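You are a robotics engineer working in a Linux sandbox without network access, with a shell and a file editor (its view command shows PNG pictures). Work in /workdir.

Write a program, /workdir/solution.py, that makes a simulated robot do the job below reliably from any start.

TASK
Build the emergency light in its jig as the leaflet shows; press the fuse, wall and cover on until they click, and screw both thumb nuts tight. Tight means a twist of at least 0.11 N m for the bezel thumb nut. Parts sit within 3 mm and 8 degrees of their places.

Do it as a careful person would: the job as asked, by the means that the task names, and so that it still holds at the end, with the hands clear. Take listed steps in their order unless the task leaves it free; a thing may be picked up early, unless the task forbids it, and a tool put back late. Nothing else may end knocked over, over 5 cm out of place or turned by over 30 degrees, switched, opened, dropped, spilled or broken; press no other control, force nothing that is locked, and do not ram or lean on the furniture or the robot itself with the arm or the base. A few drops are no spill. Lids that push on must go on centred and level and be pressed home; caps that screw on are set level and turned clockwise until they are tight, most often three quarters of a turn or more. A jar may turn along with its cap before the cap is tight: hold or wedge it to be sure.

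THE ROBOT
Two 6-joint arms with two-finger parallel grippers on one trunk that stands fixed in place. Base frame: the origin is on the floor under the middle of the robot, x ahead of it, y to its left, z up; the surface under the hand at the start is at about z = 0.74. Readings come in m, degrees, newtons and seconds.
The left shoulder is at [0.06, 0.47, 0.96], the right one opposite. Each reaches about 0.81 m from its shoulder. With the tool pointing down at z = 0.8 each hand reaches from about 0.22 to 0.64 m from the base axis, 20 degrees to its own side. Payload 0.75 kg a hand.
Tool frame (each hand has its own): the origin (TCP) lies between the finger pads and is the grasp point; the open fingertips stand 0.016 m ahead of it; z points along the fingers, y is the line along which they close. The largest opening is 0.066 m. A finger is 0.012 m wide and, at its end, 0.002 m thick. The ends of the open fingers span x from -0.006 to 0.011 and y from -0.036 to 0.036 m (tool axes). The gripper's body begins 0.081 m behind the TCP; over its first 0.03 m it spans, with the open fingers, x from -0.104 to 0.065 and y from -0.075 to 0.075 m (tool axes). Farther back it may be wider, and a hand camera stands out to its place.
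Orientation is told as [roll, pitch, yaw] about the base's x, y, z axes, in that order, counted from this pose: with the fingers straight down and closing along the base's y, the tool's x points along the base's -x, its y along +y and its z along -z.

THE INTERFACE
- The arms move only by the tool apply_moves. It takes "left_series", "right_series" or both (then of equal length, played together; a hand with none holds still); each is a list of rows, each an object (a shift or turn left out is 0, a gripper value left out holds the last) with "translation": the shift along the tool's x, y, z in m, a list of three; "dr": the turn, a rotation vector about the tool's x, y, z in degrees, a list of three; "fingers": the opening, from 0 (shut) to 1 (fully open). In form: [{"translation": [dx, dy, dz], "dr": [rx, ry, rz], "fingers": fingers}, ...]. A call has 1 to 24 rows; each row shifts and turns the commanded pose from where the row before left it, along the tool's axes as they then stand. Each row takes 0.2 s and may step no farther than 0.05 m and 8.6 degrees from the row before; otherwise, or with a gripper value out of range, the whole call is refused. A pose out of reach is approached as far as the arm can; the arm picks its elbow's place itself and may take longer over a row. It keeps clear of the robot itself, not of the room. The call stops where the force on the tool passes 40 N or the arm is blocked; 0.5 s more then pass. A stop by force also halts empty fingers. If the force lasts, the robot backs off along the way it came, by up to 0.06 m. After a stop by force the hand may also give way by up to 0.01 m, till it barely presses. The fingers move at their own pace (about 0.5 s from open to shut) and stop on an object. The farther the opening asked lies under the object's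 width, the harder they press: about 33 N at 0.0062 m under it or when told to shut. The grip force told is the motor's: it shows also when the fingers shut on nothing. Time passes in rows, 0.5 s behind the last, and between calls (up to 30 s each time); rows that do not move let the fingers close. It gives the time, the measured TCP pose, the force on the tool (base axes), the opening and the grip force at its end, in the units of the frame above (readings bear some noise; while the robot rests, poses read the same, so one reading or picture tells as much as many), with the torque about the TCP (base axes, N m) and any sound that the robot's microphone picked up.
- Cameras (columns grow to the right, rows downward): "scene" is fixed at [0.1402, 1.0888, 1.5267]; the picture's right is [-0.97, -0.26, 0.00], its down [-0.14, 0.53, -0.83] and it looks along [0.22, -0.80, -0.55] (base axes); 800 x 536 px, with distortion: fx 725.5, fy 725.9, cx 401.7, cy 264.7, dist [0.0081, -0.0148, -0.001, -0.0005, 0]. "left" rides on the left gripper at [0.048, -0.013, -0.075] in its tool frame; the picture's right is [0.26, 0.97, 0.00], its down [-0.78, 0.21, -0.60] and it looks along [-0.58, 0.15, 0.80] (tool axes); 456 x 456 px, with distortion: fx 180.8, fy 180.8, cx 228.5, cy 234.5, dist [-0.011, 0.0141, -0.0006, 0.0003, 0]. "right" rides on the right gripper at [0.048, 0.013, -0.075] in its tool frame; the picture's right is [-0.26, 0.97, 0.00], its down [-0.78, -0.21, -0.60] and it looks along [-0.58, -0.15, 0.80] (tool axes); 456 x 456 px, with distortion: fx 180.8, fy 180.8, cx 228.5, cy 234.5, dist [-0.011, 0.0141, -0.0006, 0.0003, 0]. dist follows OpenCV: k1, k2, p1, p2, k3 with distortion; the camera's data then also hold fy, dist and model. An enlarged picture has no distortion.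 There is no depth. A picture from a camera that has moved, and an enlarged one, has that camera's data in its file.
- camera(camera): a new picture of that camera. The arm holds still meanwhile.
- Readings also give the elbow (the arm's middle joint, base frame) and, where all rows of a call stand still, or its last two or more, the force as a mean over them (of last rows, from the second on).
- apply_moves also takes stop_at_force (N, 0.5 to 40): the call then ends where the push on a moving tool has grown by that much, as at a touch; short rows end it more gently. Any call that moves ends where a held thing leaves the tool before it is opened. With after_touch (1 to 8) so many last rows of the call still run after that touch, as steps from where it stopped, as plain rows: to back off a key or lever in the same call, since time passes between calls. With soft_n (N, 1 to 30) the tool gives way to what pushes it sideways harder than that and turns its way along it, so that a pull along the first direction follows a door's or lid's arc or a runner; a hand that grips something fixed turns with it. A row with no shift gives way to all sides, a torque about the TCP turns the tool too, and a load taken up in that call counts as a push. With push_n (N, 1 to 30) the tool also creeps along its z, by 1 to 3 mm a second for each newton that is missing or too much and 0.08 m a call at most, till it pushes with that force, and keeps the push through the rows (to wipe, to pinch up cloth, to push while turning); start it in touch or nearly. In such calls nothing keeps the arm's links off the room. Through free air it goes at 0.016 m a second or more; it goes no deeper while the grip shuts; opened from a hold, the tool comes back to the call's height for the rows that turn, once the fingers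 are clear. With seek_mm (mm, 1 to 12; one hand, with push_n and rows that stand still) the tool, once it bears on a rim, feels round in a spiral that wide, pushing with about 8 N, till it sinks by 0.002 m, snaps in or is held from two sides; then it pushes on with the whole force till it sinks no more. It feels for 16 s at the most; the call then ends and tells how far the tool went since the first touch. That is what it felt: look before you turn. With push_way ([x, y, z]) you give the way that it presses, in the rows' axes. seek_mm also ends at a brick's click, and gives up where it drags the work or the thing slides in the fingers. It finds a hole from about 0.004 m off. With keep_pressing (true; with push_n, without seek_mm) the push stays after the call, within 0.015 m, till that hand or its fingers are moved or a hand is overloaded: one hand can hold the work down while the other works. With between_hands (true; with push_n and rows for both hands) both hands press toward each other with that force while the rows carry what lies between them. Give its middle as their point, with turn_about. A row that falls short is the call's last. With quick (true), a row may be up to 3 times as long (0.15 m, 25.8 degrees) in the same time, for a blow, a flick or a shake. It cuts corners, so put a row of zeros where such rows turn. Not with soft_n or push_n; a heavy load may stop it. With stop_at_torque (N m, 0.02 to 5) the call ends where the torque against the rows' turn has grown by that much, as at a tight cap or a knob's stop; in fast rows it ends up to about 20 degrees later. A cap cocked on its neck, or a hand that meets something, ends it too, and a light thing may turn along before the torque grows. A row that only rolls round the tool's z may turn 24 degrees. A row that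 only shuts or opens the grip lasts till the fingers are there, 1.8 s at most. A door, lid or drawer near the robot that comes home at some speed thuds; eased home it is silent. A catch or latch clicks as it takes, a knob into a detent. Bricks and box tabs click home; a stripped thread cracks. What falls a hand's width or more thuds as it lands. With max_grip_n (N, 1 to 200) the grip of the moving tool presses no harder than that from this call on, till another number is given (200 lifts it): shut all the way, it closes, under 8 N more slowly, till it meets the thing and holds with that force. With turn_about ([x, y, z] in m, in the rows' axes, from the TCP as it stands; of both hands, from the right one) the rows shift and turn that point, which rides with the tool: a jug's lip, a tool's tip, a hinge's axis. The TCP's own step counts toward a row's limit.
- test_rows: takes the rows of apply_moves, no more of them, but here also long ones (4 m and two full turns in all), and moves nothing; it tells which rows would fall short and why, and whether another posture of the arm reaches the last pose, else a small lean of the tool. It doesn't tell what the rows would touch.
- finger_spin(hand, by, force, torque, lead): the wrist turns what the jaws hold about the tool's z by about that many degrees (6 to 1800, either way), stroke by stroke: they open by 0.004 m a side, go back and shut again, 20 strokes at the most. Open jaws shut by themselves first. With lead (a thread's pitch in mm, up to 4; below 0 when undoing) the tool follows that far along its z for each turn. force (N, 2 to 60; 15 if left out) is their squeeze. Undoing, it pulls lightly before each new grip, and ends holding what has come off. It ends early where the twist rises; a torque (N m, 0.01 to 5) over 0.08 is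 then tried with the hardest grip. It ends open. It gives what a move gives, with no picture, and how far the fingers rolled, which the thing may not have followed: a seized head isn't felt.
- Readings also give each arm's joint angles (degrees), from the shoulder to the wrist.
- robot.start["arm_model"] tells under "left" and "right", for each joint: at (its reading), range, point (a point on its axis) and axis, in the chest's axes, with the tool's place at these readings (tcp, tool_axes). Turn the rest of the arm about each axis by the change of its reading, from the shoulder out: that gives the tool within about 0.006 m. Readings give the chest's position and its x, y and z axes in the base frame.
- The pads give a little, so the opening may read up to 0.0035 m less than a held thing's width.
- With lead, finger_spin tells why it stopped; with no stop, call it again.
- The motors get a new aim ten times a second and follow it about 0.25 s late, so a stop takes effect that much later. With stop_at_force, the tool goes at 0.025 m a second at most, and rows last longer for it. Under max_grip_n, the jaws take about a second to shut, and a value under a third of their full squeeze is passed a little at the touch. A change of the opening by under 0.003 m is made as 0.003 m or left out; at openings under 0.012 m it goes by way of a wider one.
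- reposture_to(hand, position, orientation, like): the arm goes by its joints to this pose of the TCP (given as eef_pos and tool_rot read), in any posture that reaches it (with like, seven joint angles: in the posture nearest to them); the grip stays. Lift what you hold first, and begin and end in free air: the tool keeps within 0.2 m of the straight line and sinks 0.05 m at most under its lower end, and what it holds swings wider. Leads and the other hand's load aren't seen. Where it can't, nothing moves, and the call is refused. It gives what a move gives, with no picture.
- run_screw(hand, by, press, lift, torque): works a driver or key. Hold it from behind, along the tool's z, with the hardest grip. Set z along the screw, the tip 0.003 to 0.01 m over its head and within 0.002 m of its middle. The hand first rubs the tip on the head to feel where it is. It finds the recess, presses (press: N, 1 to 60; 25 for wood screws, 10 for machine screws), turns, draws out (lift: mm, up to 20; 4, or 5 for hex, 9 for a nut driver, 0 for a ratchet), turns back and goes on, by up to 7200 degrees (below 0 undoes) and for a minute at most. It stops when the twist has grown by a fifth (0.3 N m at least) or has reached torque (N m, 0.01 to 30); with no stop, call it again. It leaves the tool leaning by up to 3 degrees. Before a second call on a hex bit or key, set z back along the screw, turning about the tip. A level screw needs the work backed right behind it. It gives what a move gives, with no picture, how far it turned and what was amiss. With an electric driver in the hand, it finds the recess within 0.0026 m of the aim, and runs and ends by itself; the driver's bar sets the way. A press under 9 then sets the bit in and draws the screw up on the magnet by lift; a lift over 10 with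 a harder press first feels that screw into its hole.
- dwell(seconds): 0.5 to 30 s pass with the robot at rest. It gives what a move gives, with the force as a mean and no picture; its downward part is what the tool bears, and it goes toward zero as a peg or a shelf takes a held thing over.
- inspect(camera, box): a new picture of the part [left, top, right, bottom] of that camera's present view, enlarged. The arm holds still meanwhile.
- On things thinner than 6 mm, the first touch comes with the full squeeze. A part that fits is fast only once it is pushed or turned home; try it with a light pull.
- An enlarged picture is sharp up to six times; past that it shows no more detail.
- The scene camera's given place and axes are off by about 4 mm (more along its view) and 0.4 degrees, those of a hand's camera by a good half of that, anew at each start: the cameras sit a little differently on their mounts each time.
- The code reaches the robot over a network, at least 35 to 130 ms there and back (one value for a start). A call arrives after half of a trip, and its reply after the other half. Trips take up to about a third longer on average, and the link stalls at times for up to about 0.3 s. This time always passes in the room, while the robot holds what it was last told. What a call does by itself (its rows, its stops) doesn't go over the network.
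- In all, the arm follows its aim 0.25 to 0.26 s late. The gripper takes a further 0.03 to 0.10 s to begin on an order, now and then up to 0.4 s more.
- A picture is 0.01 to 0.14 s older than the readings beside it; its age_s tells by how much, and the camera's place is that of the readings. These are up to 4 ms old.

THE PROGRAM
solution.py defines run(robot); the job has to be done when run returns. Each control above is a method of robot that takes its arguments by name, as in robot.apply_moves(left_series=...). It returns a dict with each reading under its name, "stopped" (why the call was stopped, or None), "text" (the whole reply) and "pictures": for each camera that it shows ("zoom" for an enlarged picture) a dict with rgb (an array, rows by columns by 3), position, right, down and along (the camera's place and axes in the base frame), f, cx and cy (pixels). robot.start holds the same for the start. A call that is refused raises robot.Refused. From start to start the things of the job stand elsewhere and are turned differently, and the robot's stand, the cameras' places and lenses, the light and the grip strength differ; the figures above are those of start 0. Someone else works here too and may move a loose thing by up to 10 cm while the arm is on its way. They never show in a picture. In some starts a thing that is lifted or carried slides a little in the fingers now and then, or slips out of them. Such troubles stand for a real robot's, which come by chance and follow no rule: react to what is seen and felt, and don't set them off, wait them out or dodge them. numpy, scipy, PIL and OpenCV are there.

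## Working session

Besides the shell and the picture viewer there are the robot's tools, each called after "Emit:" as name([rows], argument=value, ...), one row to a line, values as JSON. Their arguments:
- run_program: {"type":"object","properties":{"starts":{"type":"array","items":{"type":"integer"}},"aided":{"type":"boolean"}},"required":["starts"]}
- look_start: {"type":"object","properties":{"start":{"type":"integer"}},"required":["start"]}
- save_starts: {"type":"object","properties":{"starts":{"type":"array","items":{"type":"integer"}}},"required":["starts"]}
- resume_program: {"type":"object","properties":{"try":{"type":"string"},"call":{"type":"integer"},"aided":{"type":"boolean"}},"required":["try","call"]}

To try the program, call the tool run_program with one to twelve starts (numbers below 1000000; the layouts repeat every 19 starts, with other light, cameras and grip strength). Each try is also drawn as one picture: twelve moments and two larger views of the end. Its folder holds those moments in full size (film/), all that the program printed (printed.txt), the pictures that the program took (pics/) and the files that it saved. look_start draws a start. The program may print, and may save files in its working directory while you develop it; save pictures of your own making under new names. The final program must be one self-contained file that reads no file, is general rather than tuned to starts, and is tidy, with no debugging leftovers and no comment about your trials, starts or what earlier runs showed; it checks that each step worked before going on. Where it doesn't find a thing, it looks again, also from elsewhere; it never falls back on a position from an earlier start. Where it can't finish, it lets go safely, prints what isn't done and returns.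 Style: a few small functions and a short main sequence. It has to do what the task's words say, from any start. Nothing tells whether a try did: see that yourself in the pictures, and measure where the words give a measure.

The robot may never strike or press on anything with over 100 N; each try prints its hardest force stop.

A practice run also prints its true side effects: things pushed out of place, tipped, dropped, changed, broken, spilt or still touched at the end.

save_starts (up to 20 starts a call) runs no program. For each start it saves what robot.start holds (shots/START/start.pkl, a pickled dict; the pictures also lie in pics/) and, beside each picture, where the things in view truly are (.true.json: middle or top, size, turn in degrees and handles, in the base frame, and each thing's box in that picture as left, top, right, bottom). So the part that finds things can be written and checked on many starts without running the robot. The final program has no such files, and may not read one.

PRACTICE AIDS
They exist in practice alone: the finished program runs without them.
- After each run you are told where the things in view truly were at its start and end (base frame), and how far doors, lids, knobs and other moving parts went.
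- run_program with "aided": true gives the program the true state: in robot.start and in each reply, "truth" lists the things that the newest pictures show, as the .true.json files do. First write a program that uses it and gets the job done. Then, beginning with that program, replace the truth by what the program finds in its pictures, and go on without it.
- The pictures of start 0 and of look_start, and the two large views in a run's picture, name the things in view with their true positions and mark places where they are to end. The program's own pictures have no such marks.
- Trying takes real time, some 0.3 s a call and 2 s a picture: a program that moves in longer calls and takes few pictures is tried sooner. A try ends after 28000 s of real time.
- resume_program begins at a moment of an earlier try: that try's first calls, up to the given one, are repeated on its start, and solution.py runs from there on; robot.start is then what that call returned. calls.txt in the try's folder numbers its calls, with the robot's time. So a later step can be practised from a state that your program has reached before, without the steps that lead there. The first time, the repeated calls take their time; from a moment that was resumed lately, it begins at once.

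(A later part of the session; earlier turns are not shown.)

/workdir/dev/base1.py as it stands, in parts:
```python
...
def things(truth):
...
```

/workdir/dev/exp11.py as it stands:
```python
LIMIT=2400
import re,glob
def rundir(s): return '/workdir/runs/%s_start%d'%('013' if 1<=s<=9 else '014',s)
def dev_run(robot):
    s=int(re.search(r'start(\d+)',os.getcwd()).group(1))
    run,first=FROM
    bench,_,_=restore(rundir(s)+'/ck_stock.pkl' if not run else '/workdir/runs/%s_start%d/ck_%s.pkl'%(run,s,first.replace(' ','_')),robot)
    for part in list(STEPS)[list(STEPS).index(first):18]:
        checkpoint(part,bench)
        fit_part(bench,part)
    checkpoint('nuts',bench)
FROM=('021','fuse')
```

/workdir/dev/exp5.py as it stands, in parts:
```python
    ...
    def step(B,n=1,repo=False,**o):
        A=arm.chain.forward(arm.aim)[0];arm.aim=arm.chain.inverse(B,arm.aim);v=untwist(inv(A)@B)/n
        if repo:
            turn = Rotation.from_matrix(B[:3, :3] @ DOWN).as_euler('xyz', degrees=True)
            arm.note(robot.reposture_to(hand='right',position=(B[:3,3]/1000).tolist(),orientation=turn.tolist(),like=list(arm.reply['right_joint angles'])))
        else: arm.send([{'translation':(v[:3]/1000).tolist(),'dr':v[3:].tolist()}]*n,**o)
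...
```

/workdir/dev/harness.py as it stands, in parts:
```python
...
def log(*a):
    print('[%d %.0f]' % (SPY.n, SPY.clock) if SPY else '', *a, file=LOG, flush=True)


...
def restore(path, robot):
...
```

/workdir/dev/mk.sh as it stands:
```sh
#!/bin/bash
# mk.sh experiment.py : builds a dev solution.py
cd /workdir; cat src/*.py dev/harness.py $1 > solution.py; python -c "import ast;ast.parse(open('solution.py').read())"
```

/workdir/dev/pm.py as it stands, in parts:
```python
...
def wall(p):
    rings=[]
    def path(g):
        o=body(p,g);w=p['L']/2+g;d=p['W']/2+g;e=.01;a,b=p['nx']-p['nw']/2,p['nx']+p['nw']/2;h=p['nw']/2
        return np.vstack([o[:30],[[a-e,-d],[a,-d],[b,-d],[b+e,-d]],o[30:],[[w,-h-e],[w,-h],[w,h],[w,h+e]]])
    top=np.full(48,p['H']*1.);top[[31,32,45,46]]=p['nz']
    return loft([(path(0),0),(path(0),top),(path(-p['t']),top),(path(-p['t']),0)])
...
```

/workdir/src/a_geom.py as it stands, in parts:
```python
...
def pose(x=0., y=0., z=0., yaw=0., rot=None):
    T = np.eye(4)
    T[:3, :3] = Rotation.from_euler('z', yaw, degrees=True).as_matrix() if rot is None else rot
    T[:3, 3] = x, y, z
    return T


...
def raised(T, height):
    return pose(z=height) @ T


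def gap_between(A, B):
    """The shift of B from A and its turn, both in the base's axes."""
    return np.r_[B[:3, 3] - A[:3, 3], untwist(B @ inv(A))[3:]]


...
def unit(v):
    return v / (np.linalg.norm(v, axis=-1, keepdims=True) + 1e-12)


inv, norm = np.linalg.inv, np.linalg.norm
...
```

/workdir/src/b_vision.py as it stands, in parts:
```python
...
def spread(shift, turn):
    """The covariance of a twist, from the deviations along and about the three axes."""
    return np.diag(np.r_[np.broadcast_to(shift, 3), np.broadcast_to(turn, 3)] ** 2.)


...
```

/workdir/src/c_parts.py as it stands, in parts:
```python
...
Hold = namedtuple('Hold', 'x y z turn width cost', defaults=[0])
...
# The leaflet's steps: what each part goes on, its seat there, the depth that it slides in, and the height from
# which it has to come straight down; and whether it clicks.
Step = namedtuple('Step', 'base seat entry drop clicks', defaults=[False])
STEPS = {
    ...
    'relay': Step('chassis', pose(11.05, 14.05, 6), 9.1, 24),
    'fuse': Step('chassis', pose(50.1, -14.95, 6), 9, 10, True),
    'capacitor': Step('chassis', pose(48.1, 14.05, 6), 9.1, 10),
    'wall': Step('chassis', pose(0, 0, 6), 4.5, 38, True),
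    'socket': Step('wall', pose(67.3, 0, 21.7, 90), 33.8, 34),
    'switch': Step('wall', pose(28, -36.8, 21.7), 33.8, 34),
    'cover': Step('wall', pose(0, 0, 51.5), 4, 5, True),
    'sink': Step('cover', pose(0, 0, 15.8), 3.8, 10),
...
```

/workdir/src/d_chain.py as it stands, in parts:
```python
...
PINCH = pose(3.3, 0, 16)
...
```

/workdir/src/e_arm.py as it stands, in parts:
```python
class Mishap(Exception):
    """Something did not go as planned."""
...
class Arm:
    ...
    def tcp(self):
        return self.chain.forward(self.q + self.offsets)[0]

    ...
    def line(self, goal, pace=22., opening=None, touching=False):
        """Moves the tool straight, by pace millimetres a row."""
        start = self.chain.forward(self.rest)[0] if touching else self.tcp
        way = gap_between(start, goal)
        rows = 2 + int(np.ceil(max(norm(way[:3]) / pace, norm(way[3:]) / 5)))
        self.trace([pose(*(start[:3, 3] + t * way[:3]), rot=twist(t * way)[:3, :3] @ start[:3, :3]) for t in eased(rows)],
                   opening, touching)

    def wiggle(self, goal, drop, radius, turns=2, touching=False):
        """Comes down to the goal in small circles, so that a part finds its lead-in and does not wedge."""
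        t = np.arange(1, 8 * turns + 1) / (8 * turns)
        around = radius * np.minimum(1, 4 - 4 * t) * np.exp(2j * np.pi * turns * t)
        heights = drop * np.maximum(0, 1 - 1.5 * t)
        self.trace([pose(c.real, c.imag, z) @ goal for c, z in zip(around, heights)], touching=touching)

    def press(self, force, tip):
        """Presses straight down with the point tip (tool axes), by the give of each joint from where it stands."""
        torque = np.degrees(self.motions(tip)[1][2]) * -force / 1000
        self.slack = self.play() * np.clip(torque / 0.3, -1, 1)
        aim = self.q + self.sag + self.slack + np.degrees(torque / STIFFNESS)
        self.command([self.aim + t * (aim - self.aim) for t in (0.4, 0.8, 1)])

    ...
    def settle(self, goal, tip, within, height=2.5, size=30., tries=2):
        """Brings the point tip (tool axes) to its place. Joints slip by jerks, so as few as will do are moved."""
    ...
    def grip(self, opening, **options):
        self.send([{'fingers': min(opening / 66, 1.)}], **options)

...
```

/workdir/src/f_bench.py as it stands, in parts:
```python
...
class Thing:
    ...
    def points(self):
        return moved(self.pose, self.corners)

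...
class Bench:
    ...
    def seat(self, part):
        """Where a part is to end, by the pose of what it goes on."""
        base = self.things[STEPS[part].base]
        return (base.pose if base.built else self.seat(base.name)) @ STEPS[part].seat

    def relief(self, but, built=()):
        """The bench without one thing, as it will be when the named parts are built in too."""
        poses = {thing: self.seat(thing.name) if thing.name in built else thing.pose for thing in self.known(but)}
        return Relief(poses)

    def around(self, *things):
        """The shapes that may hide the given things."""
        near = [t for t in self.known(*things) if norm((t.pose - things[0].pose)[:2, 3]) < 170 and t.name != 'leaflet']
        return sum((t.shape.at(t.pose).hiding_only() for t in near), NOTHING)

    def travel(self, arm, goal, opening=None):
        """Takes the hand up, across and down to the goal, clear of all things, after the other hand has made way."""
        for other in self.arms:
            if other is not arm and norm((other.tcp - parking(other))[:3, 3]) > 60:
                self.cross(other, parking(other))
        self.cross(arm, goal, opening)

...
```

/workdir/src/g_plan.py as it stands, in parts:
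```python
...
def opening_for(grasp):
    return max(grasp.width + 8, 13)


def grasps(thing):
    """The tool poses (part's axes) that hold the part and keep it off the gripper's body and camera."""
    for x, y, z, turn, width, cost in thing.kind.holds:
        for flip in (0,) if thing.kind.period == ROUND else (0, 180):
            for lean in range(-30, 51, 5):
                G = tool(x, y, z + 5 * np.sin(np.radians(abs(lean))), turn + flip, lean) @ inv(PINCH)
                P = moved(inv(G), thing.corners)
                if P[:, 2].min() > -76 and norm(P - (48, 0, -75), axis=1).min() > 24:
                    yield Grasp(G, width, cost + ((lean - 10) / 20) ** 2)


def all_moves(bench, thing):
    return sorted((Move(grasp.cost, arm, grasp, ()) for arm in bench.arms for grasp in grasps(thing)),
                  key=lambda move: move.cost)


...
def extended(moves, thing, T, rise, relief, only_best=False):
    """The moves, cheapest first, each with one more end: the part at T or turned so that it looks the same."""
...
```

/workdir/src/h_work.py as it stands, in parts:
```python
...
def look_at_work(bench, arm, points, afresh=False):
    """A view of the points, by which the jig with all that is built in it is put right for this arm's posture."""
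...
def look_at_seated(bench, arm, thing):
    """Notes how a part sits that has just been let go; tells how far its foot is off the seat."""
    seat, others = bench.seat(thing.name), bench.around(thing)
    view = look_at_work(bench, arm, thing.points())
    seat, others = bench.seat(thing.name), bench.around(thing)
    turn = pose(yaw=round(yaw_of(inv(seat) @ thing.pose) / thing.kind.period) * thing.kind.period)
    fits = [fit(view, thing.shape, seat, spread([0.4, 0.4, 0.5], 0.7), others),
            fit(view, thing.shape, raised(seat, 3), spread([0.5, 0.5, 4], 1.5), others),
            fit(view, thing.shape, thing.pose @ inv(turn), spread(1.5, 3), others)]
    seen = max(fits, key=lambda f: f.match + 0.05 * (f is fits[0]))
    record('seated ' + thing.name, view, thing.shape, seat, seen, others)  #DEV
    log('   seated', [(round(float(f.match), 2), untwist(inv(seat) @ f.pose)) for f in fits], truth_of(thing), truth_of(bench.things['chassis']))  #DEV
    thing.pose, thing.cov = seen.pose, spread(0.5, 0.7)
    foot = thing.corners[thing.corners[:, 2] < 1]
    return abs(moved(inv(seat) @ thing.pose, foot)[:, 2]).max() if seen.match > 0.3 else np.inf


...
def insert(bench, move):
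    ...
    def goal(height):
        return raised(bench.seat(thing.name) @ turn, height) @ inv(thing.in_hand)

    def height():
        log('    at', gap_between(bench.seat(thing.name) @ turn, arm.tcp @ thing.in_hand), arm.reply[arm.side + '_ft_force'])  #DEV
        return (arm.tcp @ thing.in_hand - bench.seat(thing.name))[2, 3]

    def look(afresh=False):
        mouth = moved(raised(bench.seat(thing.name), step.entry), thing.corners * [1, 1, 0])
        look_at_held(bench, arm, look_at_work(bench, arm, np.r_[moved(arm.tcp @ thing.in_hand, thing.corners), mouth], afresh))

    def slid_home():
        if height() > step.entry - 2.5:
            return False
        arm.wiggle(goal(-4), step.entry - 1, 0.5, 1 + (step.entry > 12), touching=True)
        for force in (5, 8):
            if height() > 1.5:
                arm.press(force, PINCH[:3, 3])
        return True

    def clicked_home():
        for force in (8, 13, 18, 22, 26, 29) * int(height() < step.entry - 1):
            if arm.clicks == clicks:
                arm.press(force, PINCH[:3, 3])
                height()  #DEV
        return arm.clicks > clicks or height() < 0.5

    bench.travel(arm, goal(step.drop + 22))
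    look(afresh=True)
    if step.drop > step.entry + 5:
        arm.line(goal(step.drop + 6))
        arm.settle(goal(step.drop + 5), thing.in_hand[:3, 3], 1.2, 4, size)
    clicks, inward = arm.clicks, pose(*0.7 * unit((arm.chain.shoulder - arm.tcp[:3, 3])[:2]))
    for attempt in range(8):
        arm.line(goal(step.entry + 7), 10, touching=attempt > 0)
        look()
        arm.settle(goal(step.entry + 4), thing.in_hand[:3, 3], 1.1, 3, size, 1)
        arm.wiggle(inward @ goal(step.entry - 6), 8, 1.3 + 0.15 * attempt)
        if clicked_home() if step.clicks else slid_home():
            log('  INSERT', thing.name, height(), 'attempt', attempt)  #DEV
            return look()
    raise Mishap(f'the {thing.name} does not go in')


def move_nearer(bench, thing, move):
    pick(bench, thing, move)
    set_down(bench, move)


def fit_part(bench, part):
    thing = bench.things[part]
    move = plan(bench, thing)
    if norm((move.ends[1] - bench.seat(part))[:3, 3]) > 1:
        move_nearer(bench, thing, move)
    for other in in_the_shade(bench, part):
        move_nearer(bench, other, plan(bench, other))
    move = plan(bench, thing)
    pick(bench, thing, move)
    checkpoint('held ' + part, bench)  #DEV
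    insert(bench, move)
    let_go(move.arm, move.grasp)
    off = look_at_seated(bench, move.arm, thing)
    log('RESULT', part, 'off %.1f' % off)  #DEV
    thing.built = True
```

Emit:
resume_program(try="021_start0", call=237, aided=true)

```text
start 0: the program ran to its end; ended at 542 s after 152 calls; force stops 0; side effects: el wall is still touched; picture: runs/023_start0/film.png
truly, at the start (base frame, m): light chassis middle [0.346, 0.35, 0.759], turned -90.0 degrees; heat sink middle [0.335, 0.009, 0.75], turned -120.0 degrees; lamp lens middle [0.412, 0.204, 0.75], turned -90.0 degrees; reflector cup middle [0.49, 0.236, 0.756], turned -90.0 degrees; led module middle [0.639, 0.294, 0.748], turned 173.0 degrees; reflector cup middle [0.575, -0.04, 0.752], turned 43.0 degrees; led module middle [0.549, 0.195, 0.752], turned 0.0 degrees; lens bezel middle [0.538, -0.22, 0.75], turned -84.0 degrees; red battery contact middle [0.376, -0.154, 0.763], turned -84.0 degrees; black battery contact middle [0.308, -0.161, 0.763], turned -84.0 degrees; changeover relay middle [0.321, -0.217, 0.762], turned -84.0 degrees; charger board middle [0.384, -0.21, 0.757], turned -84.0 degrees; capacitor middle [0.327, -0.274, 0.757], turned -84.0 degrees; switch panel middle [0.46, -0.165, 0.761], turned -84.0 degrees; housing wall middle [0.454, 0.35, 0.772], turned -90.0 degrees; lamp cover middle [0.562, 0.35, 0.785], turned -90.0 degrees
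truly, at the end (base frame, m): light chassis middle [0.472, 0.021, 0.767], turned -91.0 degrees; heat sink middle [0.335, 0.009, 0.75], turned -120.0 degrees; lamp lens middle [0.412, 0.204, 0.75], turned -90.0 degrees; reflector cup middle [0.49, 0.236, 0.756], turned -90.0 degrees; led module middle [0.639, 0.294, 0.748], turned 173.0 degrees; reflector cup middle [0.575, -0.04, 0.752], turned 43.0 degrees; led module middle [0.549, 0.195, 0.752], turned 0.0 degrees; red battery contact middle [0.492, 0.044, 0.777], turned -91.0 degrees; black battery contact middle [0.452, 0.045, 0.777], turned 89.0 degrees; changeover relay middle [0.485, 0.01, 0.776], turned -91.0 degrees; charger board middle [0.451, 0.01, 0.771], turned -91.0 degrees; capacitor middle [0.485, -0.027, 0.771], turned -122.0 degrees; switch panel middle [0.458, -0.166, 0.761], turned -84.0 degrees; socket panel middle [0.462, -0.238, 0.761], turned -84.0 degrees; housing wall middle [0.471, 0.021, 0.787], turned -91.0 degrees; lamp cover middle [0.562, 0.35, 0.785], turned -90.0 degrees
  File "solution.py", line 1511, in run
    dev_run(spy)
    ~~~~~~~^^^^^
  File "solution.py", line 1530, in dev_run
    fit_part(bench,part)
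    ~~~~~~~~^^^^^^^^^^^^
  File "solution.py", line 1384, in fit_part
    insert(bench, move)
    ~~~~~~^^^^^^^^^^^^^
  File "solution.py", line 1366, in insert
    raise Mishap(f'the {thing.name} does not go in')
<run_path>.Mishap: the wall does not go in

END calls 389 clock 542.1 real 239 cpu 31
```

```bash
cd /workdir; cat > dev/l.sh <<'E'
#!/bin/bash
# l.sh run from to [extra grep -v]
grep -v "CHECKPOINT\|${4:-fit#\|settle}" /workdir/runs/$1/log.txt | sed 's/array(//g; s/  */ /g' | uniq | cut -c1-260 | awk -F'[][ ]' -v a=$2 -v b=$3 '$2>=a && $2<=b'
E
chmod +x dev/l.sh; dev/l.sh 023_start0 255 345; ls runs/023_start0/fits | tail -1; grep "fit#.*wall" runs/023_start0/log.txt | head -8
```

```text
[255 340] held [0.88, 0.87] [-0.46 0.08 0.67 -0.24 -0.26 -0.94]
[257 345] at [-0.65 1.13 7.2 0.36 -0.2 -0.03] [-11.0, -12.2, 4.9]
[258 346] at [-0.82 0.83 6.1 0.16 -0.09 0.3 ] [7.7, 7.1, 8.0]
[259 347] at [-0.72 0.88 4.09 0.06 -0.09 0.6 ] [2.3, 3.1, 12.6]
[260 349] TEXT apply_moves ['heard: snap'] 'snap'
[260 349] at [-0.83 0.88 -0.72 -0.14 -0.09 0.99] [6.7, 7.2, 14.8]
[260 349] INSERT fuse -0.7172620156228504 attempt 0
[261 349] held [0.87, 0.88] [-2.05 0.28 1.62 -0.1 1.51 -0.8 ]
[265 354] seated [(0.86, [ 0.07, -0.14, 0.04, 0.23, -0.14, 0.36])), (0.86, [ 0.2 , -0.1 , 0.19, 0.37, -0.24, 0.58])), (0.87, [ 0.29, -0.18, 0.05, 0.13, -0.63, 0.73]))] ([459., -30., 770.]), 'yaw', -89.0, 'tilt', 1, [0.758, 0.782]) ([474., 20., 767.]), 'yaw', -
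[265 354] RESULT fuse off 0.1
[265 354] PLAN capacitor right cost 1.6 direct 1.6 lean 15 grasp [ 0. 0. 14.29] 0 to [492.76 -31.51 758.15] 30 stretch [288, 566] room [[8, 8], [4, 8]]
[272 366] gripped capacitor gap 14.4 width 16 slip [ 0.01 0.67 0.81 -0.11 -0.18 0.1 ] 33.5
[275 370] held [0.87, 0.88] [ 0.67 -0.08 0.28 0.09 -0.87 -0.06]
[277 372] held [0.88, 0.88] [ 0.05 -0.03 -0.02 -0.05 0.07 0.01]
[279 377] at [ 1.24 1.11 7.52 0.45 -0.56 -0.2 ] [-12.2, -12.6, 3.6]
[281 379] held [0.88, 0.88] [ 0.06 0.05 -0.03 0.13 -0.09 -0.02]
[282 383] at [ 0.26 0.43 6.63 -0.09 0.11 -0.22] [-6.5, -7.2, 2.7]
[284 384] held [0.89, 0.89] [-0.03 -0.06 0.01 -0.13 0.04 0.01]
[286 390] at [-0.21 0.07 4.51 0.32 -0.31 -0.13] [-10.4, -11.4, 1.3]
[287 392] at [ 0.78 0.93 -0.09 0.07 -0.67 -0.03] [-6.7, -7.0, 6.3]
[287 392] INSERT capacitor -0.08663589074285483 attempt 2
[288 392] held [0.9, 0.91] [-0.96 0.09 0.67 -0.06 0.77 0.01]
[292 396] seated [(0.86, [-0.17, 0.08, 0.37, 0.11, 0.06, -0. ])), (0.87, [-0.13, -0.11, 0.82, 0.3 , 0.19, -0.03])), (0.87, [-0.42, 0.45, 0.33, 0.85, 0.58, -0.2 ]))] ([488., -28., 771.]), 'yaw', -120.0, 'tilt', 0, [0.758, 0.784]) ([474., 20., 767.]), 'yaw', -90
[292 396] RESULT capacitor off 0.4
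[292 396] PLAN wall left cost 1.8 direct 1.8 lean 15 grasp [ 0. -36.8 39.29] 0 to [479.55 16.6 757.76] -91 stretch [374, 556] room [[8, 8], [4, 8]]
[304 418] gripped wall gap 2.5 width 3.4 slip [ 0.53 1.82 0.17 -0.32 0.43 0.16] 33.3
[307 422] held [0.87, 0.87] [-0.43 0.28 0.33 0.11 0.18 0.01]
[311 427] held [0.82, 0.78] [-0.22 -0.58 0.14 -0.56 0.17 0.2 ]
[313 432] at [ 0.82 0.2 1.81 -0.07 -0.51 0.05] [10.9, -10.8, -3.5]
[314 434] at [ 0.69 0.29 1.72 0.02 -0.8 -0.08] [6.7, -6.5, 9.9]
[315 435] at [ 0.35 0.11 0.78 0.22 -0.9 -0.16] [-5.0, 4.8, 14.4]
[316 436] at [ 0.33 0.14 0.94 0.31 -1. -0.23] [-4.4, 3.1, 19.2]
[317 437] at [ 0.59 0.35 1.06 0.4 -1.29 -0.16] [10.0, -9.6, 24.8]
[318 438] at [ 0.67 0.37 1.21 0.39 -1.48 -0.12] [6.5, -6.2, 28.9]
[319 439] at [ 0.86 0.37 1.28 0.39 -1.58 -0.09] [10.9, -11.2, 32.6]
[321 442] held [0.91, 0.91] [ 0.55 0.34 0.34 0.36 -0.65 0.02]
[323 447] at [ 1.19 0.01 2.03 -0.33 -0.65 -0.07] [1.6, -1.4, -4.4]
[324 448] at [ 0.88 -0.34 1.01 -0.33 -0.75 -0.15] [7.2, -7.6, 13.2]
[325 449] at [ 0.83 -0.53 1. -0.34 -1.13 -0.25] [1.3, -1.7, 16.5]
[326 450] at [ 0.91 -0.6 1.07 -0.25 -1.23 -0.33] [-4.3, 4.5, 19.2]
[327 452] at [ 1. -0.55 1.14 -0.25 -1.33 -0.4 ] [6.3, -5.2, 24.4]
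[328 453] at [ 1.09 -0.61 1.32 -0.25 -1.43 -0.48] [-1.7, 0.6, 27.4]
[329 454] at [ 1.1 -0.67 1.32 -0.25 -1.43 -0.58] [-1.7, 0.2, 29.5]
[331 456] held [0.79, 0.78] [-0.69 -0.23 -0.16 -0.24 0.66 0.28]
[333 462] at [ 1.17 0.42 1.83 0.15 -0.46 -0.31] [10.6, -9.8, -1.2]
[334 463] at [ 0.72 0.61 1.62 0.44 -0.76 -0.54] [-5.3, 5.1, 8.0]
[335 464] at [ 0.49 0.67 1.18 0.63 -0.86 -0.72] [2.0, -3.8, 15.4]
[336 465] at [ 0.47 0.43 1.25 0.73 -0.97 -0.9 ] [-3.1, 2.4, 19.9]
[337 466] at [ 0.46 0.61 1.15 1.03 -0.88 -1.03] [-7.6, 8.1, 21.8]
[338 468] at [ 0.47 0.65 1.15 1.03 -0.89 -1.13] [-4.2, 3.0, 25.9]
[339 469] at [ 0.63 0.83 1.28 1.21 -1.08 -1.09] [-4.2, 5.2, 29.2]
[341 471] held [0.87, 0.73] [ 0.72 -1.05 1.03 -0.83 -0.9 0.23]
[343 476] at [ 1.73 -0.02 2.12 -0.13 -0.65 -0.43] [1.1, -0.7, -4.0]
[344 478] at [ 1.71 0.23 1.77 0.07 -0.76 -0.61] [-2.3, 1.5, 10.6]
[345 479] at [ 1.09 0.27 1.03 0.27 -0.87 -0.99] [-2.9, 2.7, 14.9]
0046.pkl
[296 410]   fit#26 wall m=0.84 n=780 d=[ 0.15  0.26 -0.01  0.07 -0.08  0.11]
[298 412]   fit#27 wall m=0.85 n=713 d=[ 0.17 -0.31 -0.54 -0.02 -0.   -0.02]
[303 416]   fit#28 wall m=0.84 n=719 d=[ 0.01 -0.04  0.3   0.06  0.    0.01]
[307 422]   fit#30 held wall m=0.87 n=556 d=[-0.42  0.27  0.32  0.13  0.19 -0.01]
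[311 427]   fit#32 held wall m=0.82 n=530 d=[ 0.03 -0.24 -0.01 -0.2  -0.04 -0.13]
[321 442]   fit#34 held wall m=0.91 n=527 d=[ 0.54  0.31  0.32  0.37 -0.63 -0.03]
[331 456]   fit#36 held wall m=0.79 n=532 d=[-0.58 -0.19 -0.12 -0.21  0.56  0.27]
[341 471]   fit#38 held wall m=0.87 n=532 d=[ 1.02  0.37  0.22  0.38 -1.14 -0.25]
```

```bash
cd /workdir; python - <<'E'
p='src/c_parts.py';s=open(p).read()
s=s.replace("'base seat entry drop clicks', defaults=[False])","'base seat entry drop')").replace(", 9, 10, True)",", 9, 10)").replace("38, True)","38)").replace("4, 5, True)","4, 5)")
s=s.replace("# which it has to come straight down; and whether it clicks.","# which it has to come straight down.")
s+='''
# Where the fingertips press on the parts that click; the open fingers bear on both long sides of the wall.
PRESSES = {
    'fuse': [Hold(0, 0, 23.8, turn, 0) for turn in (0, 45, 90, 135)],
    'wall': [Hold(0, 0, 51, 0, 66)],
    'cover': [Hold(0, 0, 15.8, turn, 0) for turn in (0, 45, 90, 135)],
}
'''
open(p,'w').write(s)
p='src/g_plan.py';s=open(p).read()
s=s.replace("def grasps(thing):","def grasps(thing, holds):").replace("cost in thing.kind.holds:","cost in holds:")
s=s.replace("def all_moves(bench, thing):","def all_moves(bench, thing, holds=None):").replace("for grasp in grasps(thing)),","for grasp in grasps(thing, holds or thing.kind.holds)),")
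s=s.replace("    return max(grasp.width + 8, 13)","    return min(max(grasp.width + 8, 13), 66)")
open(p,'w').write(s)
p='src/h_work.py';s=open(p).read()
a=s.index("    def slid_home():");b=s.index("def move_nearer")
s=s[:a]+'''    bench.travel(arm, goal(step.drop + 22))
    look(afresh=True)
    if step.drop > step.entry + 5:
        arm.line(goal(step.drop + 6))
        arm.settle(goal(step.drop + 5), thing.in_hand[:3, 3], 1.2, 4, size)
    inward = pose(*0.7 * unit((arm.chain.shoulder - arm.tcp[:3, 3])[:2]))
    for attempt in range(8):
        arm.line(goal(step.entry + 7), 10, touching=attempt > 0)
        look()
        arm.settle(goal(step.entry + 4), thing.in_hand[:3, 3], 1.1, 3, size, 1)
        arm.wiggle(inward @ goal(step.entry - 6), 8, 1.3 + 0.15 * attempt)
        if height() < step.entry - (1.3 if thing.name in PRESSES else 2.5):
            break
    else:
        raise Mishap(f'the {thing.name} does not go in')
    if height() > 1:
        arm.wiggle(goal(-4), step.entry - 1, 0.5, 1 + (step.entry > 12), touching=True)
    for force in (5, 8):
        if height() > 1.5:
            arm.press(force, PINCH[:3, 3])
    log('  INSERT', thing.name, height(), 'attempt', attempt)  #DEV
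    look()


def press_home(bench, thing):
    """Presses on the middle of a part, harder and harder, until it clicks."""
    move = extended(all_moves(bench, thing, PRESSES[thing.name]), thing, thing.pose, 20, bench.relief(thing), True)[0]
    if move.arm is None:
        raise Mishap(f'no arm can press the {thing.name}')
    arm, tip, spot = move.arm, PINCH[:3, 3], inv(thing.pose) @ move.ends[0] @ move.grasp.tool
    bench.travel(arm, raised(thing.pose @ spot, 25), move.grasp.width)
    look_at_work(bench, arm, thing.points(), afresh=True)
    arm.line(raised(thing.pose @ spot, 10))
    arm.settle(raised(thing.pose @ spot, 9), tip, 1.2, 3)
    arm.line(raised(thing.pose @ spot, -4), 4)
    clicks = arm.clicks
    for force in (8, 13, 18, 22, 26, 29, 29):
        if arm.clicks == clicks:
            arm.press(force, tip)
            log('    press', force, gap_between(thing.pose @ spot @ PINCH, arm.tcp @ PINCH), arm.reply[arm.side + '_ft_force'], arm.gap)  #DEV
    arm.line(raised(arm.tcp, 30), 12, touching=True)
    return arm


'''+s[b:]
s=s.replace('''    log('RESULT', part, 'off %.1f' % off)  #DEV
    thing.built = True
''','''    thing.built = True
    if part in PRESSES:
        arm = press_home(bench, thing)
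        off = look_at_seated(bench, arm, thing)
    log('RESULT', part, 'off %.1f' % off)  #DEV
''')
s=s.replace('''    seat, others = bench.seat(thing.name), bench.around(thing)
    view = look_at_work(bench, arm, thing.points())
''','''    thing.built = False
    view = look_at_work(bench, arm, thing.points())
''')
s=s.replace("    thing.pose, thing.cov = seen.pose, spread(0.5, 0.7)\n","    thing.pose, thing.cov, thing.built = seen.pose, spread(0.5, 0.7), True\n")
s=s.replace('''thing)
    thing.built = True
    if part in''','''thing)
    if part in''')
open(p,'w').write(s)
E
sed -i "s/^FROM=.*/FROM=('023','wall')/" dev/exp11.py; dev/mk.sh dev/exp11.py; grep CHECKPOINT runs/023_start0/log.txt | tail -2
```

```text
[292 396] CHECKPOINT wall call 292
[304 418] CHECKPOINT held wall call 304
```

Emit:
resume_program(try="023_start0", call=292, aided=true)

```text
start 0: the program ran to its end; ended at 880 s after 330 calls; force stops 0; side effects: none; picture: runs/024_start0/film.png
truly, at the start (base frame, m): light chassis middle [0.346, 0.35, 0.759], turned -90.0 degrees; heat sink middle [0.335, 0.009, 0.75], turned -120.0 degrees; lamp lens middle [0.412, 0.204, 0.75], turned -90.0 degrees; reflector cup middle [0.49, 0.236, 0.756], turned -90.0 degrees; led module middle [0.639, 0.294, 0.748], turned 173.0 degrees; reflector cup middle [0.575, -0.04, 0.752], turned 43.0 degrees; led module middle [0.549, 0.195, 0.752], turned 0.0 degrees; lens bezel middle [0.538, -0.22, 0.75], turned -84.0 degrees; red battery contact middle [0.376, -0.154, 0.763], turned -84.0 degrees; black battery contact middle [0.308, -0.161, 0.763], turned -84.0 degrees; changeover relay middle [0.321, -0.217, 0.762], turned -84.0 degrees; charger board middle [0.384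, -0.21, 0.757], turned -84.0 degrees; capacitor middle [0.327, -0.274, 0.757], turned -84.0 degrees; switch panel middle [0.46, -0.165, 0.761], turned -84.0 degrees; housing wall middle [0.454, 0.35, 0.772], turned -90.0 degrees; lamp cover middle [0.562, 0.35, 0.785], turned -90.0 degrees
truly, at the end (base frame, m): light chassis middle [0.474, 0.02, 0.767], turned -90.0 degrees; heat sink middle [0.475, 0.02, 0.837], turned -89.0 degrees; lamp lens middle [0.475, 0.021, 0.871], turned -89.0 degrees; reflector cup middle [0.475, 0.04, 0.855], turned -135.0 degrees; led module middle [0.475, 0.0, 0.851], turned 147.0 degrees; reflector cup middle [0.475, 0.0, 0.855], turned 60.0 degrees; led module middle [0.474, 0.041, 0.851], turned -49.0 degrees; lens bezel middle [0.475, 0.021, 0.876], turned -89.0 degrees; red battery contact middle [0.494, 0.043, 0.777], turned -90.0 degrees; switch panel middle [0.443, -0.009, 0.798], turned -90.0 degrees; housing wall middle [0.474, 0.02, 0.787], turned -90.0 degrees; lamp cover middle [0.474, 0.02, 0.853], turned -89.0 degrees; bezel thumb nut middle [0.387, -0.274, 0.754], turned -84.0 degrees; bezel thumb nut middle [0.392, -0.323, 0.754], turned -84.0 degrees; light jig middle [0.474, 0.02, 0.749], turned -90.0 degrees; emergency light leaflet middle [0.743, 0.039, 0.873], turned -93.0 degrees
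END calls 622 clock 879.8 real 632 cpu 60
```

```bash
cd /workdir; dev/l.sh 024_start0 0 999 'fit#\|settle\| held \[' | cut -c1-215 | grep -v "^.\{1,14\} seated"; grep seated runs/024_start0/log.txt | grep -v fit# | sed 's/array(//g; s/  */ /g' | cut -c1-240
```

```text
[292 0] PLAN wall left cost 1.8 direct 1.8 lean 15 grasp [ 0. -36.8 39.29] 0 to [479.55 16.6 757.76] -91 stretch [374, 556] room [[8, 8], [4, 8]]
[305 416] gripped wall gap 2.5 width 3.4 slip [-0.57 1.71 0.18 -0.04 0.09 -0.06] 33.2
[314 430] at [ 1.07 -0.03 1.84 -0.02 -0.27 0.07] [8.2, -9.4, -2.6]
[315 432] at [ 1.41 -0.84 1.22 -0.31 -0.07 0.12] [5.5, -6.9, -0.4]
[315 432] INSERT wall 1.2188546890671432 attempt 0
[327 445] press 8 [ 3.62 -0.58 2.87 -0.73 -0.93 -0.18] [-0.5, 0.0, 10.2] 65.9
[328 446] press 13 [ 3.52 -0.35 2.84 -0.54 -1.03 -0.44] [-2.5, 1.3, 15.8] 65.69999999999999
[329 447] press 18 [ 3.56 -0.24 2.55 -0.44 -1.32 -0.81] [-3.8, 2.5, 19.5] 65.69999999999999
[330 448] press 22 [ 3.58 0.28 2.43 -0.34 -1.51 -1.33] [7.8, -6.4, 24.7] 65.5
[331 450] press 26 [ 3.65 0.51 2.24 -0.15 -1.89 -1.67] [-4.4, 3.3, 25.9] 65.4
[332 451] press 29 [ 3.58 0.73 2.03 -0.06 -2.08 -1.98] [6.7, -5.0, 30.3] 65.4
[333 452] press 29 [ 3.51 0.73 1.84 -0.07 -2.28 -2.3 ] [12.5, -9.9, 32.7] 65.19999999999999
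[335 454] RESULT wall off 1.3
[335 454] PLAN socket right cost 2.4 direct 2.4 lean 15 grasp [ 0. 0. 25.79] 0 to [478.6 -50.89 780.55] 0 stretch [489, 560] room [[8, 8], [4, 8]]
[344 469] gripped socket gap 6.5 width 7.4 slip [-0.51 -0.4 0.07 -0.02 0.11 0.15] 33.3
[351 481] at [-0.86 -0.72 28.09 -0.18 -0.12 -0. ] [-8.5, -9.9, 1.2]
[352 485] at [ 1.01 -0.15 -0.91 -0.19 -0.32 -0.12] [-9.9, -12.6, 3.9]
[352 485] INSERT socket -0.9069442229973674 attempt 0
[357 489] RESULT socket off 0.2
[357 489] PLAN switch right cost 1.8 direct 1.8 lean 15 grasp [ 0. 0. 30.79] 180 to [441.97 -11.19 781.15] -90 stretch [474, 561] room [[8, 8], [4, 8]]
[371 507] gripped switch gap 2.1 width 3.1 slip [-1.04 -0.32 -0.27 0.23 0.78 0.05] 32.9
[378 517] at [-1.72 -0.57 24.95 -0.08 0.33 -0.26] [-9.6, -11.6, -0.6]
[379 521] at [-0.15 1.08 0.95 0.12 0.41 0.05] [-13.0, -13.6, 6.2]
[379 521] INSERT switch 0.95031849269742 attempt 0
[384 526] RESULT switch off 0.0
[384 526] PLAN cover left cost 2.7 direct 2.7 lean 20 grasp [-18. 0. 9.71] 0 to [478.7 16.49 810.9 ] -90 stretch [511, 559] room [[8, 8], [8, 8]]
[393 542] gripped cover gap 51.5 width 50.2 slip [-0.14 1.24 -0.92 -0.21 -0.91 0.3 ] 33.7
[400 554] at [ 1.63 -2.44 3.41 -0.34 -0.38 -0.26] [9.1, -8.2, -0.7]
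[404 560] at [ 1.91 -0.52 1.18 -0.47 -0.27 0.2 ] [14.0, -11.0, -2.7]
[405 563] at [ 1.4 -0.58 0.84 -0.66 -0.07 0.34] [-1.7, 0.4, -3.3]
[405 563] INSERT cover 0.8421237674793929 attempt 1
[418 579] press 8 [ 1.75 1.07 -0.24 -0.13 -0.72 0.13] [5.1, -5.9, 11.9] 0.0
[419 580] press 13 [ 1.65 1.38 -0.54 -0.07 -0.78 0.36] [6.9, -8.0, 14.5] 0.0
[420 582] TEXT apply_moves ['heard: snap'] 'snap'
[420 582] press 18 [ 0.79 2.38 -1.62 -0.08 -0.91 0.39] [8.4, -10.4, 20.9] 0.0
[422 584] RESULT cover off 0.9
[422 584] PLAN sink right cost 4.4 direct 4.4 lean 25 grasp [0. 0. 8.11] 0 to [479.07 16.26 826.86] 90 stretch [464, 583] room [[8, 8], [2, 8]]
[434 603] gripped sink gap 43.1 width 44 slip [-0.55 0.4 -1.28 0.03 0.24 -0.54] 32.9
[442 616] at [-1.28 -0.05 0.83 0.29 0.08 -0.13] [-8.7, -8.3, 1.2]
[442 616] INSERT sink 0.8339460147583395 attempt 0
[447 621] RESULT sink off 0.5
[447 621] PLAN left led left cost 2.6 direct 2.6 lean 20 grasp [0. 0. 7.71] 0 to [479.08 36.79 842.9 ] -75 stretch [499, 550] room [[8, 8], [2, 8]]
[457 636] gripped left led gap 22.4 width 24 slip [ 0.01 -0.29 -0.56 -0.02 0.22 0.38] 32.8
[466 650] at [-0.2 1. 2.17 -0.19 -0.09 -0.02] [9.6, -8.1, -0.9]
[470 656] at [ 0.59 -1.56 0.51 -0.4 0.09 0.32] [10.9, -9.9, -1.5]
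[470 656] INSERT left led 0.5131963774056203 attempt 1
[475 661] RESULT left led off 0.4
[475 661] PLAN right led left cost 2.8 direct 2.8 lean 25 grasp [0. 0. 8.11] 0 to [478.97 -4.65 842.88] -46 stretch [525, 551] room [[8, 8], [2, 8]]
[488 678] gripped right led gap 22.4 width 24 slip [-1.69 -0.53 -0.72 0.14 -0.23 0.07] 32.7
[498 693] at [ 0.81 0.89 3.17 0.03 -0.18 -0.14] [3.7, -2.9, -3.1]
[502 699] at [ 1.3 -0.24 1.14 -0.55 -0.31 0.4 ] [7.9, -7.9, -1.5]
[503 701] at [ 2. -1.33 0.13 -0.48 -0.38 0.04] [9.2, -9.9, -2.0]
[503 701] INSERT right led 0.12918707232677207 attempt 1
[508 706] RESULT right led off 0.7
[508 706] PLAN left cup left cost 1.0 direct 1.0 lean 20 grasp [ 0. 0. 11.71] 0 to [479.54 35.95 842.59] -75 stretch [427, 553] room [[8, 8], [8, 8]]
[520 720] gripped left cup gap 37.2 width 38 slip [-0.13 0.4 0.32 0.09 0.12 -0.22] 32.7
[527 732] at [0.35 2.07 6.69 0.25 0.07 0.01] [12.5, -10.5, -2.0]
[528 736] at [ 2.31 -0.51 0.47 -0.27 -0.27 -0.01] [8.0, -7.7, -2.0]
[528 736] INSERT left cup 0.4737680499591761 attempt 0
[533 741] RESULT left cup off 0.2
[533 741] PLAN right cup right cost 3.1 direct 3.1 lean 35 grasp [ 0. 0. 12.87] 0 to [479.18 -3.69 842.89] 75 stretch [562, 528] room [[4, 8], [8, 8]]
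[547 760] gripped right cup gap 37.2 width 38 slip [-1.01 1.95 -0.65 -0.27 -0.12 -0.46] 33.4
[555 773] at [-2.31 -1.36 5.54 -0.44 0.16 0.12] [-8.5, -6.9, 2.2]
[556 777] at [ 0.43 0.95 1.14 0.31 -0.44 -0.02] [2.2, 0.4, 6.8]
[556 777] INSERT right cup 1.1448264176783596 attempt 0
[561 782] RESULT right cup off 0.5
[561 782] PLAN lens left cost 2.6 direct 2.6 lean 30 grasp [0. 0. 7.5] 0 to [478.99 16.27 862.08] -90 stretch [397, 555] room [[8, 8], [8, 8]]
[573 802] gripped lens gap 42.9 width 43.7 slip [ 0.47 2.52 -0.46 -0.75 0.11 -0.07] 33.2
[584 818] at [ 0.65 0.96 2. -0.16 -0.13 0.26] [13.1, -11.4, -0.5]
[585 821] at [ 1.35 -0.7 1.98 -0.75 -0.3 0.37] [11.5, -9.5, 0.7]
[586 822] at [ 1.19 -0.31 1.8 -0.85 -0.29 0.57] [10.1, -8.3, 12.0]
[587 823] at [ 1.19 -0.35 1.72 -1.04 -0.2 0.72] [8.9, -7.6, 13.3]
[587 823] INSERT lens 1.7162499672903095 attempt 0
[592 829] RESULT lens off 1.9
[592 829] PLAN bezel right cost 3.9 direct 3.9 lean 35 grasp [0. 0. 5.37] 180 to [479.8 16.18 868.96] -90 stretch [510, 565] room [[8, 8], [4, 8]]
[602 846] gripped bezel gap 50.7 width 51.8 slip [-0.74 0.7 -1.51 -0.45 -0.19 0.3 ] 32.6
[610 860] at [ 1.81 0.69 17.62 0.55 -0.33 -0.23] [-12.1, -11.8, 2.9]
[614 868] at [ 0.24 1.55 9.99 -0.05 -0.17 -0.13] [-14.2, -12.6, -0.8]
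[615 871] at [ 2.09 2.07 8.02 1.05 -0.21 -0.23] [-3.8, -4.5, 9.8]
[616 873] at [ 0.23 1.21 2.54 0.46 0.22 -0.05] [-8.1, -6.7, 4.1]
[617 874] at [0.45 1.24 0.75 0.57 0.46 0.02] [-9.3, -9.2, 9.5]
[617 874] INSERT bezel 0.7516617517558188 attempt 1
[622 880] RESULT bezel off 0.4
[320 436] seated [(0.83, [ 0.16, -0.21, 1.4 , -0.24, 0.06, 0.22])), (0.85, [ 0.19, -0.31, 1.61, -0.31, 0.03, 0.28])), (0.85, [ 0.2 , -0.33, 1.62, -0.33, 0.02, 0.28]))] ([474., 20., 787.]), 'yaw', -90.0, 'tilt', 0, [0.759, 0.815]) ([474., 20
[335 454] seated [(0.84, [-0.05, -0.13, 1.29, 0.02, -0.03, 0.43])), (0.85, [-0.06, -0.15, 1.44, 0.01, -0.03, 0.43])), (0.85, [-0.06, -0.16, 1.43, 0. , -0.03, 0.43]))] ([474., 20., 787.]), 'yaw', -90.0, 'tilt', 0, [0.759, 0.815]) ([474., 20.
[357 489] seated [(0.71, [ 0.05, 0.04, -0.19, 0.32, 0.06, -0.26])), (0.73, [ 0.18, 0.06, -0.63, 0.49, 0.23, -0.33])), (0.71, [ 0.82, 0.03, -1.5 , 0.66, -0.13, -0.25]))] ([474., -44., 798.]), 'yaw', 0.0, 'tilt', 0, [0.781, 0.815]) ([474., 20
[384 526] seated [(0.68, [ 0. , -0.35, -0.02, -0.33, 0.02, -0.43])), (0.7, [ 0.04, -0.44, 0.06, -0.5 , 0.02, -0.4 ])), (0.7, [ 0.27, -0.69, 0.47, -0.89, -0.03, -0.24]))] ([442., -8., 798.]), 'yaw', -90.0, 'tilt', 0, [0.781, 0.815]) ([474., 
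[410 568] seated [(0.49, [ 0.17, 0.64, 0.32, 0.08, -1.27, 0.29])), (0.5, [ 0.21, 0.38, 1.87, -0.49, -0.12, 0.25])), (0.48, [ 0.62, 0.61, 1.48, -0.33, -0.18, 0.17]))] ([474., 19., 854.]), 'yaw', -89.0, 'tilt', 0, [0.813, 0.895]) ([474., 20.,
[422 584] seated [(0.51, [ 0.04, -0.05, -0.72, -0.19, 0.07, 0.37])), (0.54, [ 0.05, 0.26, -0.51, 0.86, 0.15, 0.49])), (0.52, [ 0.04, -0.05, -0.9 , -0.31, 0.07, 0.36]))] ([474., 20., 853.]), 'yaw', -89.0, 'tilt', 0, [0.811, 0.894]) ([474., 2
[447 621] seated [(0.76, [-0.4 , 0.09, -0.38, -0.12, -0.1 , -0.14])), (0.77, [-0.49, 0.12, -0.5 , -0.11, -0.04, -0.14])), (0.77, [-0.66, 0.16, -0.64, -0.03, 0.11, -0.13]))] ([474., 19., 837.]), 'yaw', -90.0, 'tilt', 0, [0.827, 0.847]) ([474
[475 661] seated [(0.88, [-0.12, -0.02, -0.38, -0.15, 0.3 , -0.02])), (0.88, [-0.03, 0.02, -0.59, -0.18, 0.45, -0.01])), (0.88, [-0.1 , 0.01, -0.52, -0.16, 0.57, 0.68]))] ([474., 40., 851.]), 'yaw', -50.0, 'tilt', 0, [0.843, 0.86]) ([474., 
[508 706] seated [(0.87, [-0.37, -0.32, -0.64, 0.19, -0.08, 0. ])), (0.87, [-0.24, -0.13, -0.91, 0.32, -0.1 , 0.01])), (0.86, [-0.3 , -0.15, -0.83, 0.38, -0.04, -0.15]))] ([474., -1., 851.]), 'yaw', 147.0, 'tilt', 0, [0.843, 0.86]) ([474., 
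[533 741] seated [(0.48, [-0.27, 0.82, 0.09, 0.09, -0.13, -0.02])), (0.87, [1.25, 0.97, 0.54, 0. , 0.28, 0.06])), (0.88, [ 1.87, 1.32, -0.07, 0.38, -0.2 , -0.1 ]))] ([475., 40., 855.]), 'yaw', -135.0, 'tilt', 0, [0.843, 0.867]) ([474., 20.,
[561 782] seated [(0.62, [-0.01, 0.69, 1.14, 0.05, 2.1 , -0.01])), (0.9, [-1.01, 1.07, 0.71, 0.26, 0.11, -0. ])), (0.93, [-1.52, 1.29, 0.33, 0.38, 0.38, 0. ]))] ([475., 0., 855.]), 'yaw', 59.0, 'tilt', 0, [0.843, 0.867]) ([474., 20., 767.])
[592 829] seated [(0.67, [0.75, 0.22, 1.51, 0.2 , 0.6 , 0.87])), (0.68, [0.53, 0.18, 1.88, 0.09, 0.66, 0.87])), (0.68, [0.69, 0.26, 1.71, 0.35, 0.55, 0.95]))] ([474., 19., 871.]), 'yaw', -89.0, 'tilt', 0, [0.864, 0.877]) ([474., 20., 767.])
[622 880] seated [(0.76, [-1.12, 0.87, 0.17, -0.25, 0.18, 0.29])), (0.77, [-1.17, 0.88, 0.16, -0.29, 0.25, 0.3 ])), (0.78, [-1.45, 0.97, -0.11, -0.06, 0.37, 0.32]))] ([475., 21., 876.]), 'yaw', -89.0, 'tilt', 0, [0.87, 0.882]) ([474., 20., 
```

View /workdir/runs/024_start0/film.png

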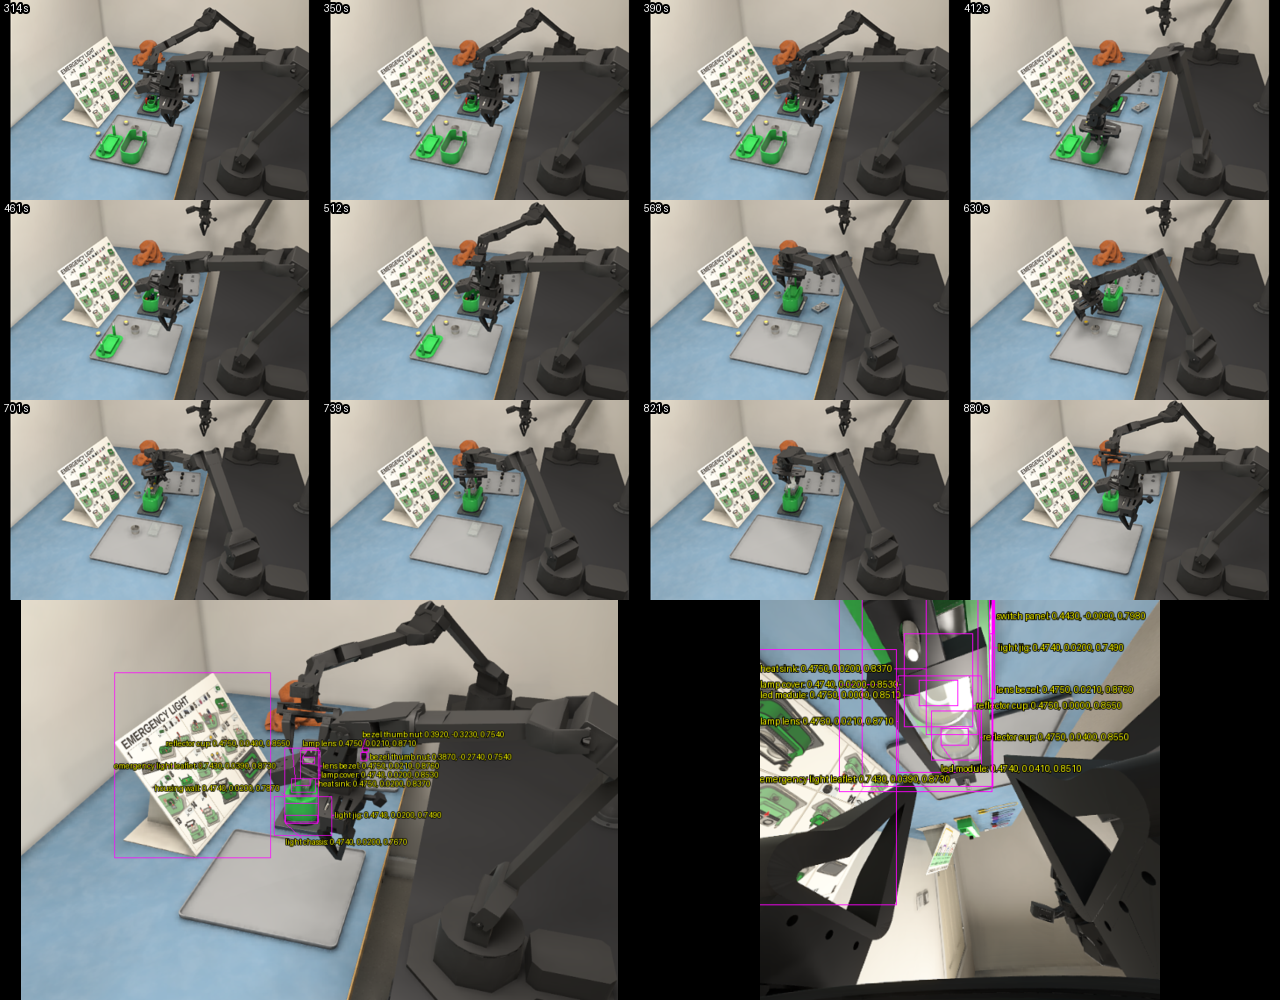

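```bash
cd /workdir; cat > dev/exp12.py <<'E'
LIMIT=400
def dev_run(robot):
    bench,_,_=restore('/workdir/runs/024_start0/ck_socket.pkl',robot)
    thing=bench.things['wall']
    move = extended(all_moves(bench, thing, [Hold(0,0,43,0,52)]), thing, thing.pose, 20, bench.relief(thing), True)[0]
    arm, tip, spot = move.arm, PINCH[:3, 3], inv(thing.pose) @ move.ends[0] @ move.grasp.tool
    bench.travel(arm, raised(thing.pose @ spot, 35), 48)
    look_at_work(bench, arm, thing.points(), afresh=True)
    arm.line(raised(thing.pose @ spot, 2))
    arm.settle(raised(thing.pose @ spot, 0), tip, 1, 2)
    def tell(t): log('    ', t, gap_between(thing.pose @ spot @ PINCH, arm.tcp @ PINCH), arm.reply[arm.side + '_ft_force'], arm.gap,arm.reply[arm.side + '_grip_force'])
    tell('before');arm.grip(66);tell('open');look_at_work(bench, arm, thing.points())
    for force in (8, 13, 18, 22, 26, 29, 32,34):
        if arm.clicks == 0:
            arm.press(force, tip);tell(force)
    look_at_work(bench, arm, thing.points())
    arm.press(0,tip);arm.grip(48)
    arm.line(raised(arm.tcp, 40), 12, touching=True)
    look_at_seated(bench,arm,thing)
E
dev/mk.sh dev/exp12.py
```

```text
(no output)
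```

Emit:
resume_program(try="024_start0", call=335, aided=true)

```text
start 0: the program ran to its end; ended at 479 s after 20 calls; force stops 0; side effects: none; picture: runs/025_start0/film.png
truly, at the start (base frame, m): light chassis middle [0.346, 0.35, 0.759], turned -90.0 degrees; heat sink middle [0.335, 0.009, 0.75], turned -120.0 degrees; lamp lens middle [0.412, 0.204, 0.75], turned -90.0 degrees; reflector cup middle [0.49, 0.236, 0.756], turned -90.0 degrees; led module middle [0.639, 0.294, 0.748], turned 173.0 degrees; reflector cup middle [0.575, -0.04, 0.752], turned 43.0 degrees; led module middle [0.549, 0.195, 0.752], turned 0.0 degrees; lens bezel middle [0.538, -0.22, 0.75], turned -84.0 degrees; red battery contact middle [0.376, -0.154, 0.763], turned -84.0 degrees; black battery contact middle [0.308, -0.161, 0.763], turned -84.0 degrees; changeover relay middle [0.321, -0.217, 0.762], turned -84.0 degrees; charger board middle [0.384, -0.21, 0.757], turned -84.0 degrees; capacitor middle [0.327, -0.274, 0.757], turned -84.0 degrees; switch panel middle [0.46, -0.165, 0.761], turned -84.0 degrees; housing wall middle [0.454, 0.35, 0.772], turned -90.0 degrees; lamp cover middle [0.562, 0.35, 0.785], turned -90.0 degrees
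truly, at the end (base frame, m): light chassis middle [0.474, 0.02, 0.767], turned -90.0 degrees; heat sink middle [0.335, 0.009, 0.75], turned -120.0 degrees; lamp lens middle [0.412, 0.204, 0.75], turned -90.0 degrees; reflector cup middle [0.49, 0.236, 0.756], turned -90.0 degrees; led module middle [0.639, 0.294, 0.748], turned 173.0 degrees; reflector cup middle [0.575, -0.04, 0.752], turned 43.0 degrees; led module middle [0.549, 0.195, 0.752], turned 0.0 degrees; lens bezel middle [0.536, -0.22, 0.75], turned -84.0 degrees; red battery contact middle [0.494, 0.043, 0.777], turned -90.0 degrees; black battery contact middle [0.454, 0.043, 0.777], turned 90.0 degrees; changeover relay middle [0.487, 0.009, 0.776], turned -90.0 degrees; charger board middle [0.453, 0.008, 0.771], turned -90.0 degrees; capacitor middle [0.488, -0.028, 0.771], turned -118.0 degrees; switch panel middle [0.458, -0.166, 0.761], turned -84.0 degrees; socket panel middle [0.462, -0.238, 0.761], turned -84.0 degrees; housing wall middle [0.474, 0.02, 0.786], turned -90.0 degrees
END calls 355 clock 479.1 real 25 cpu 3
```

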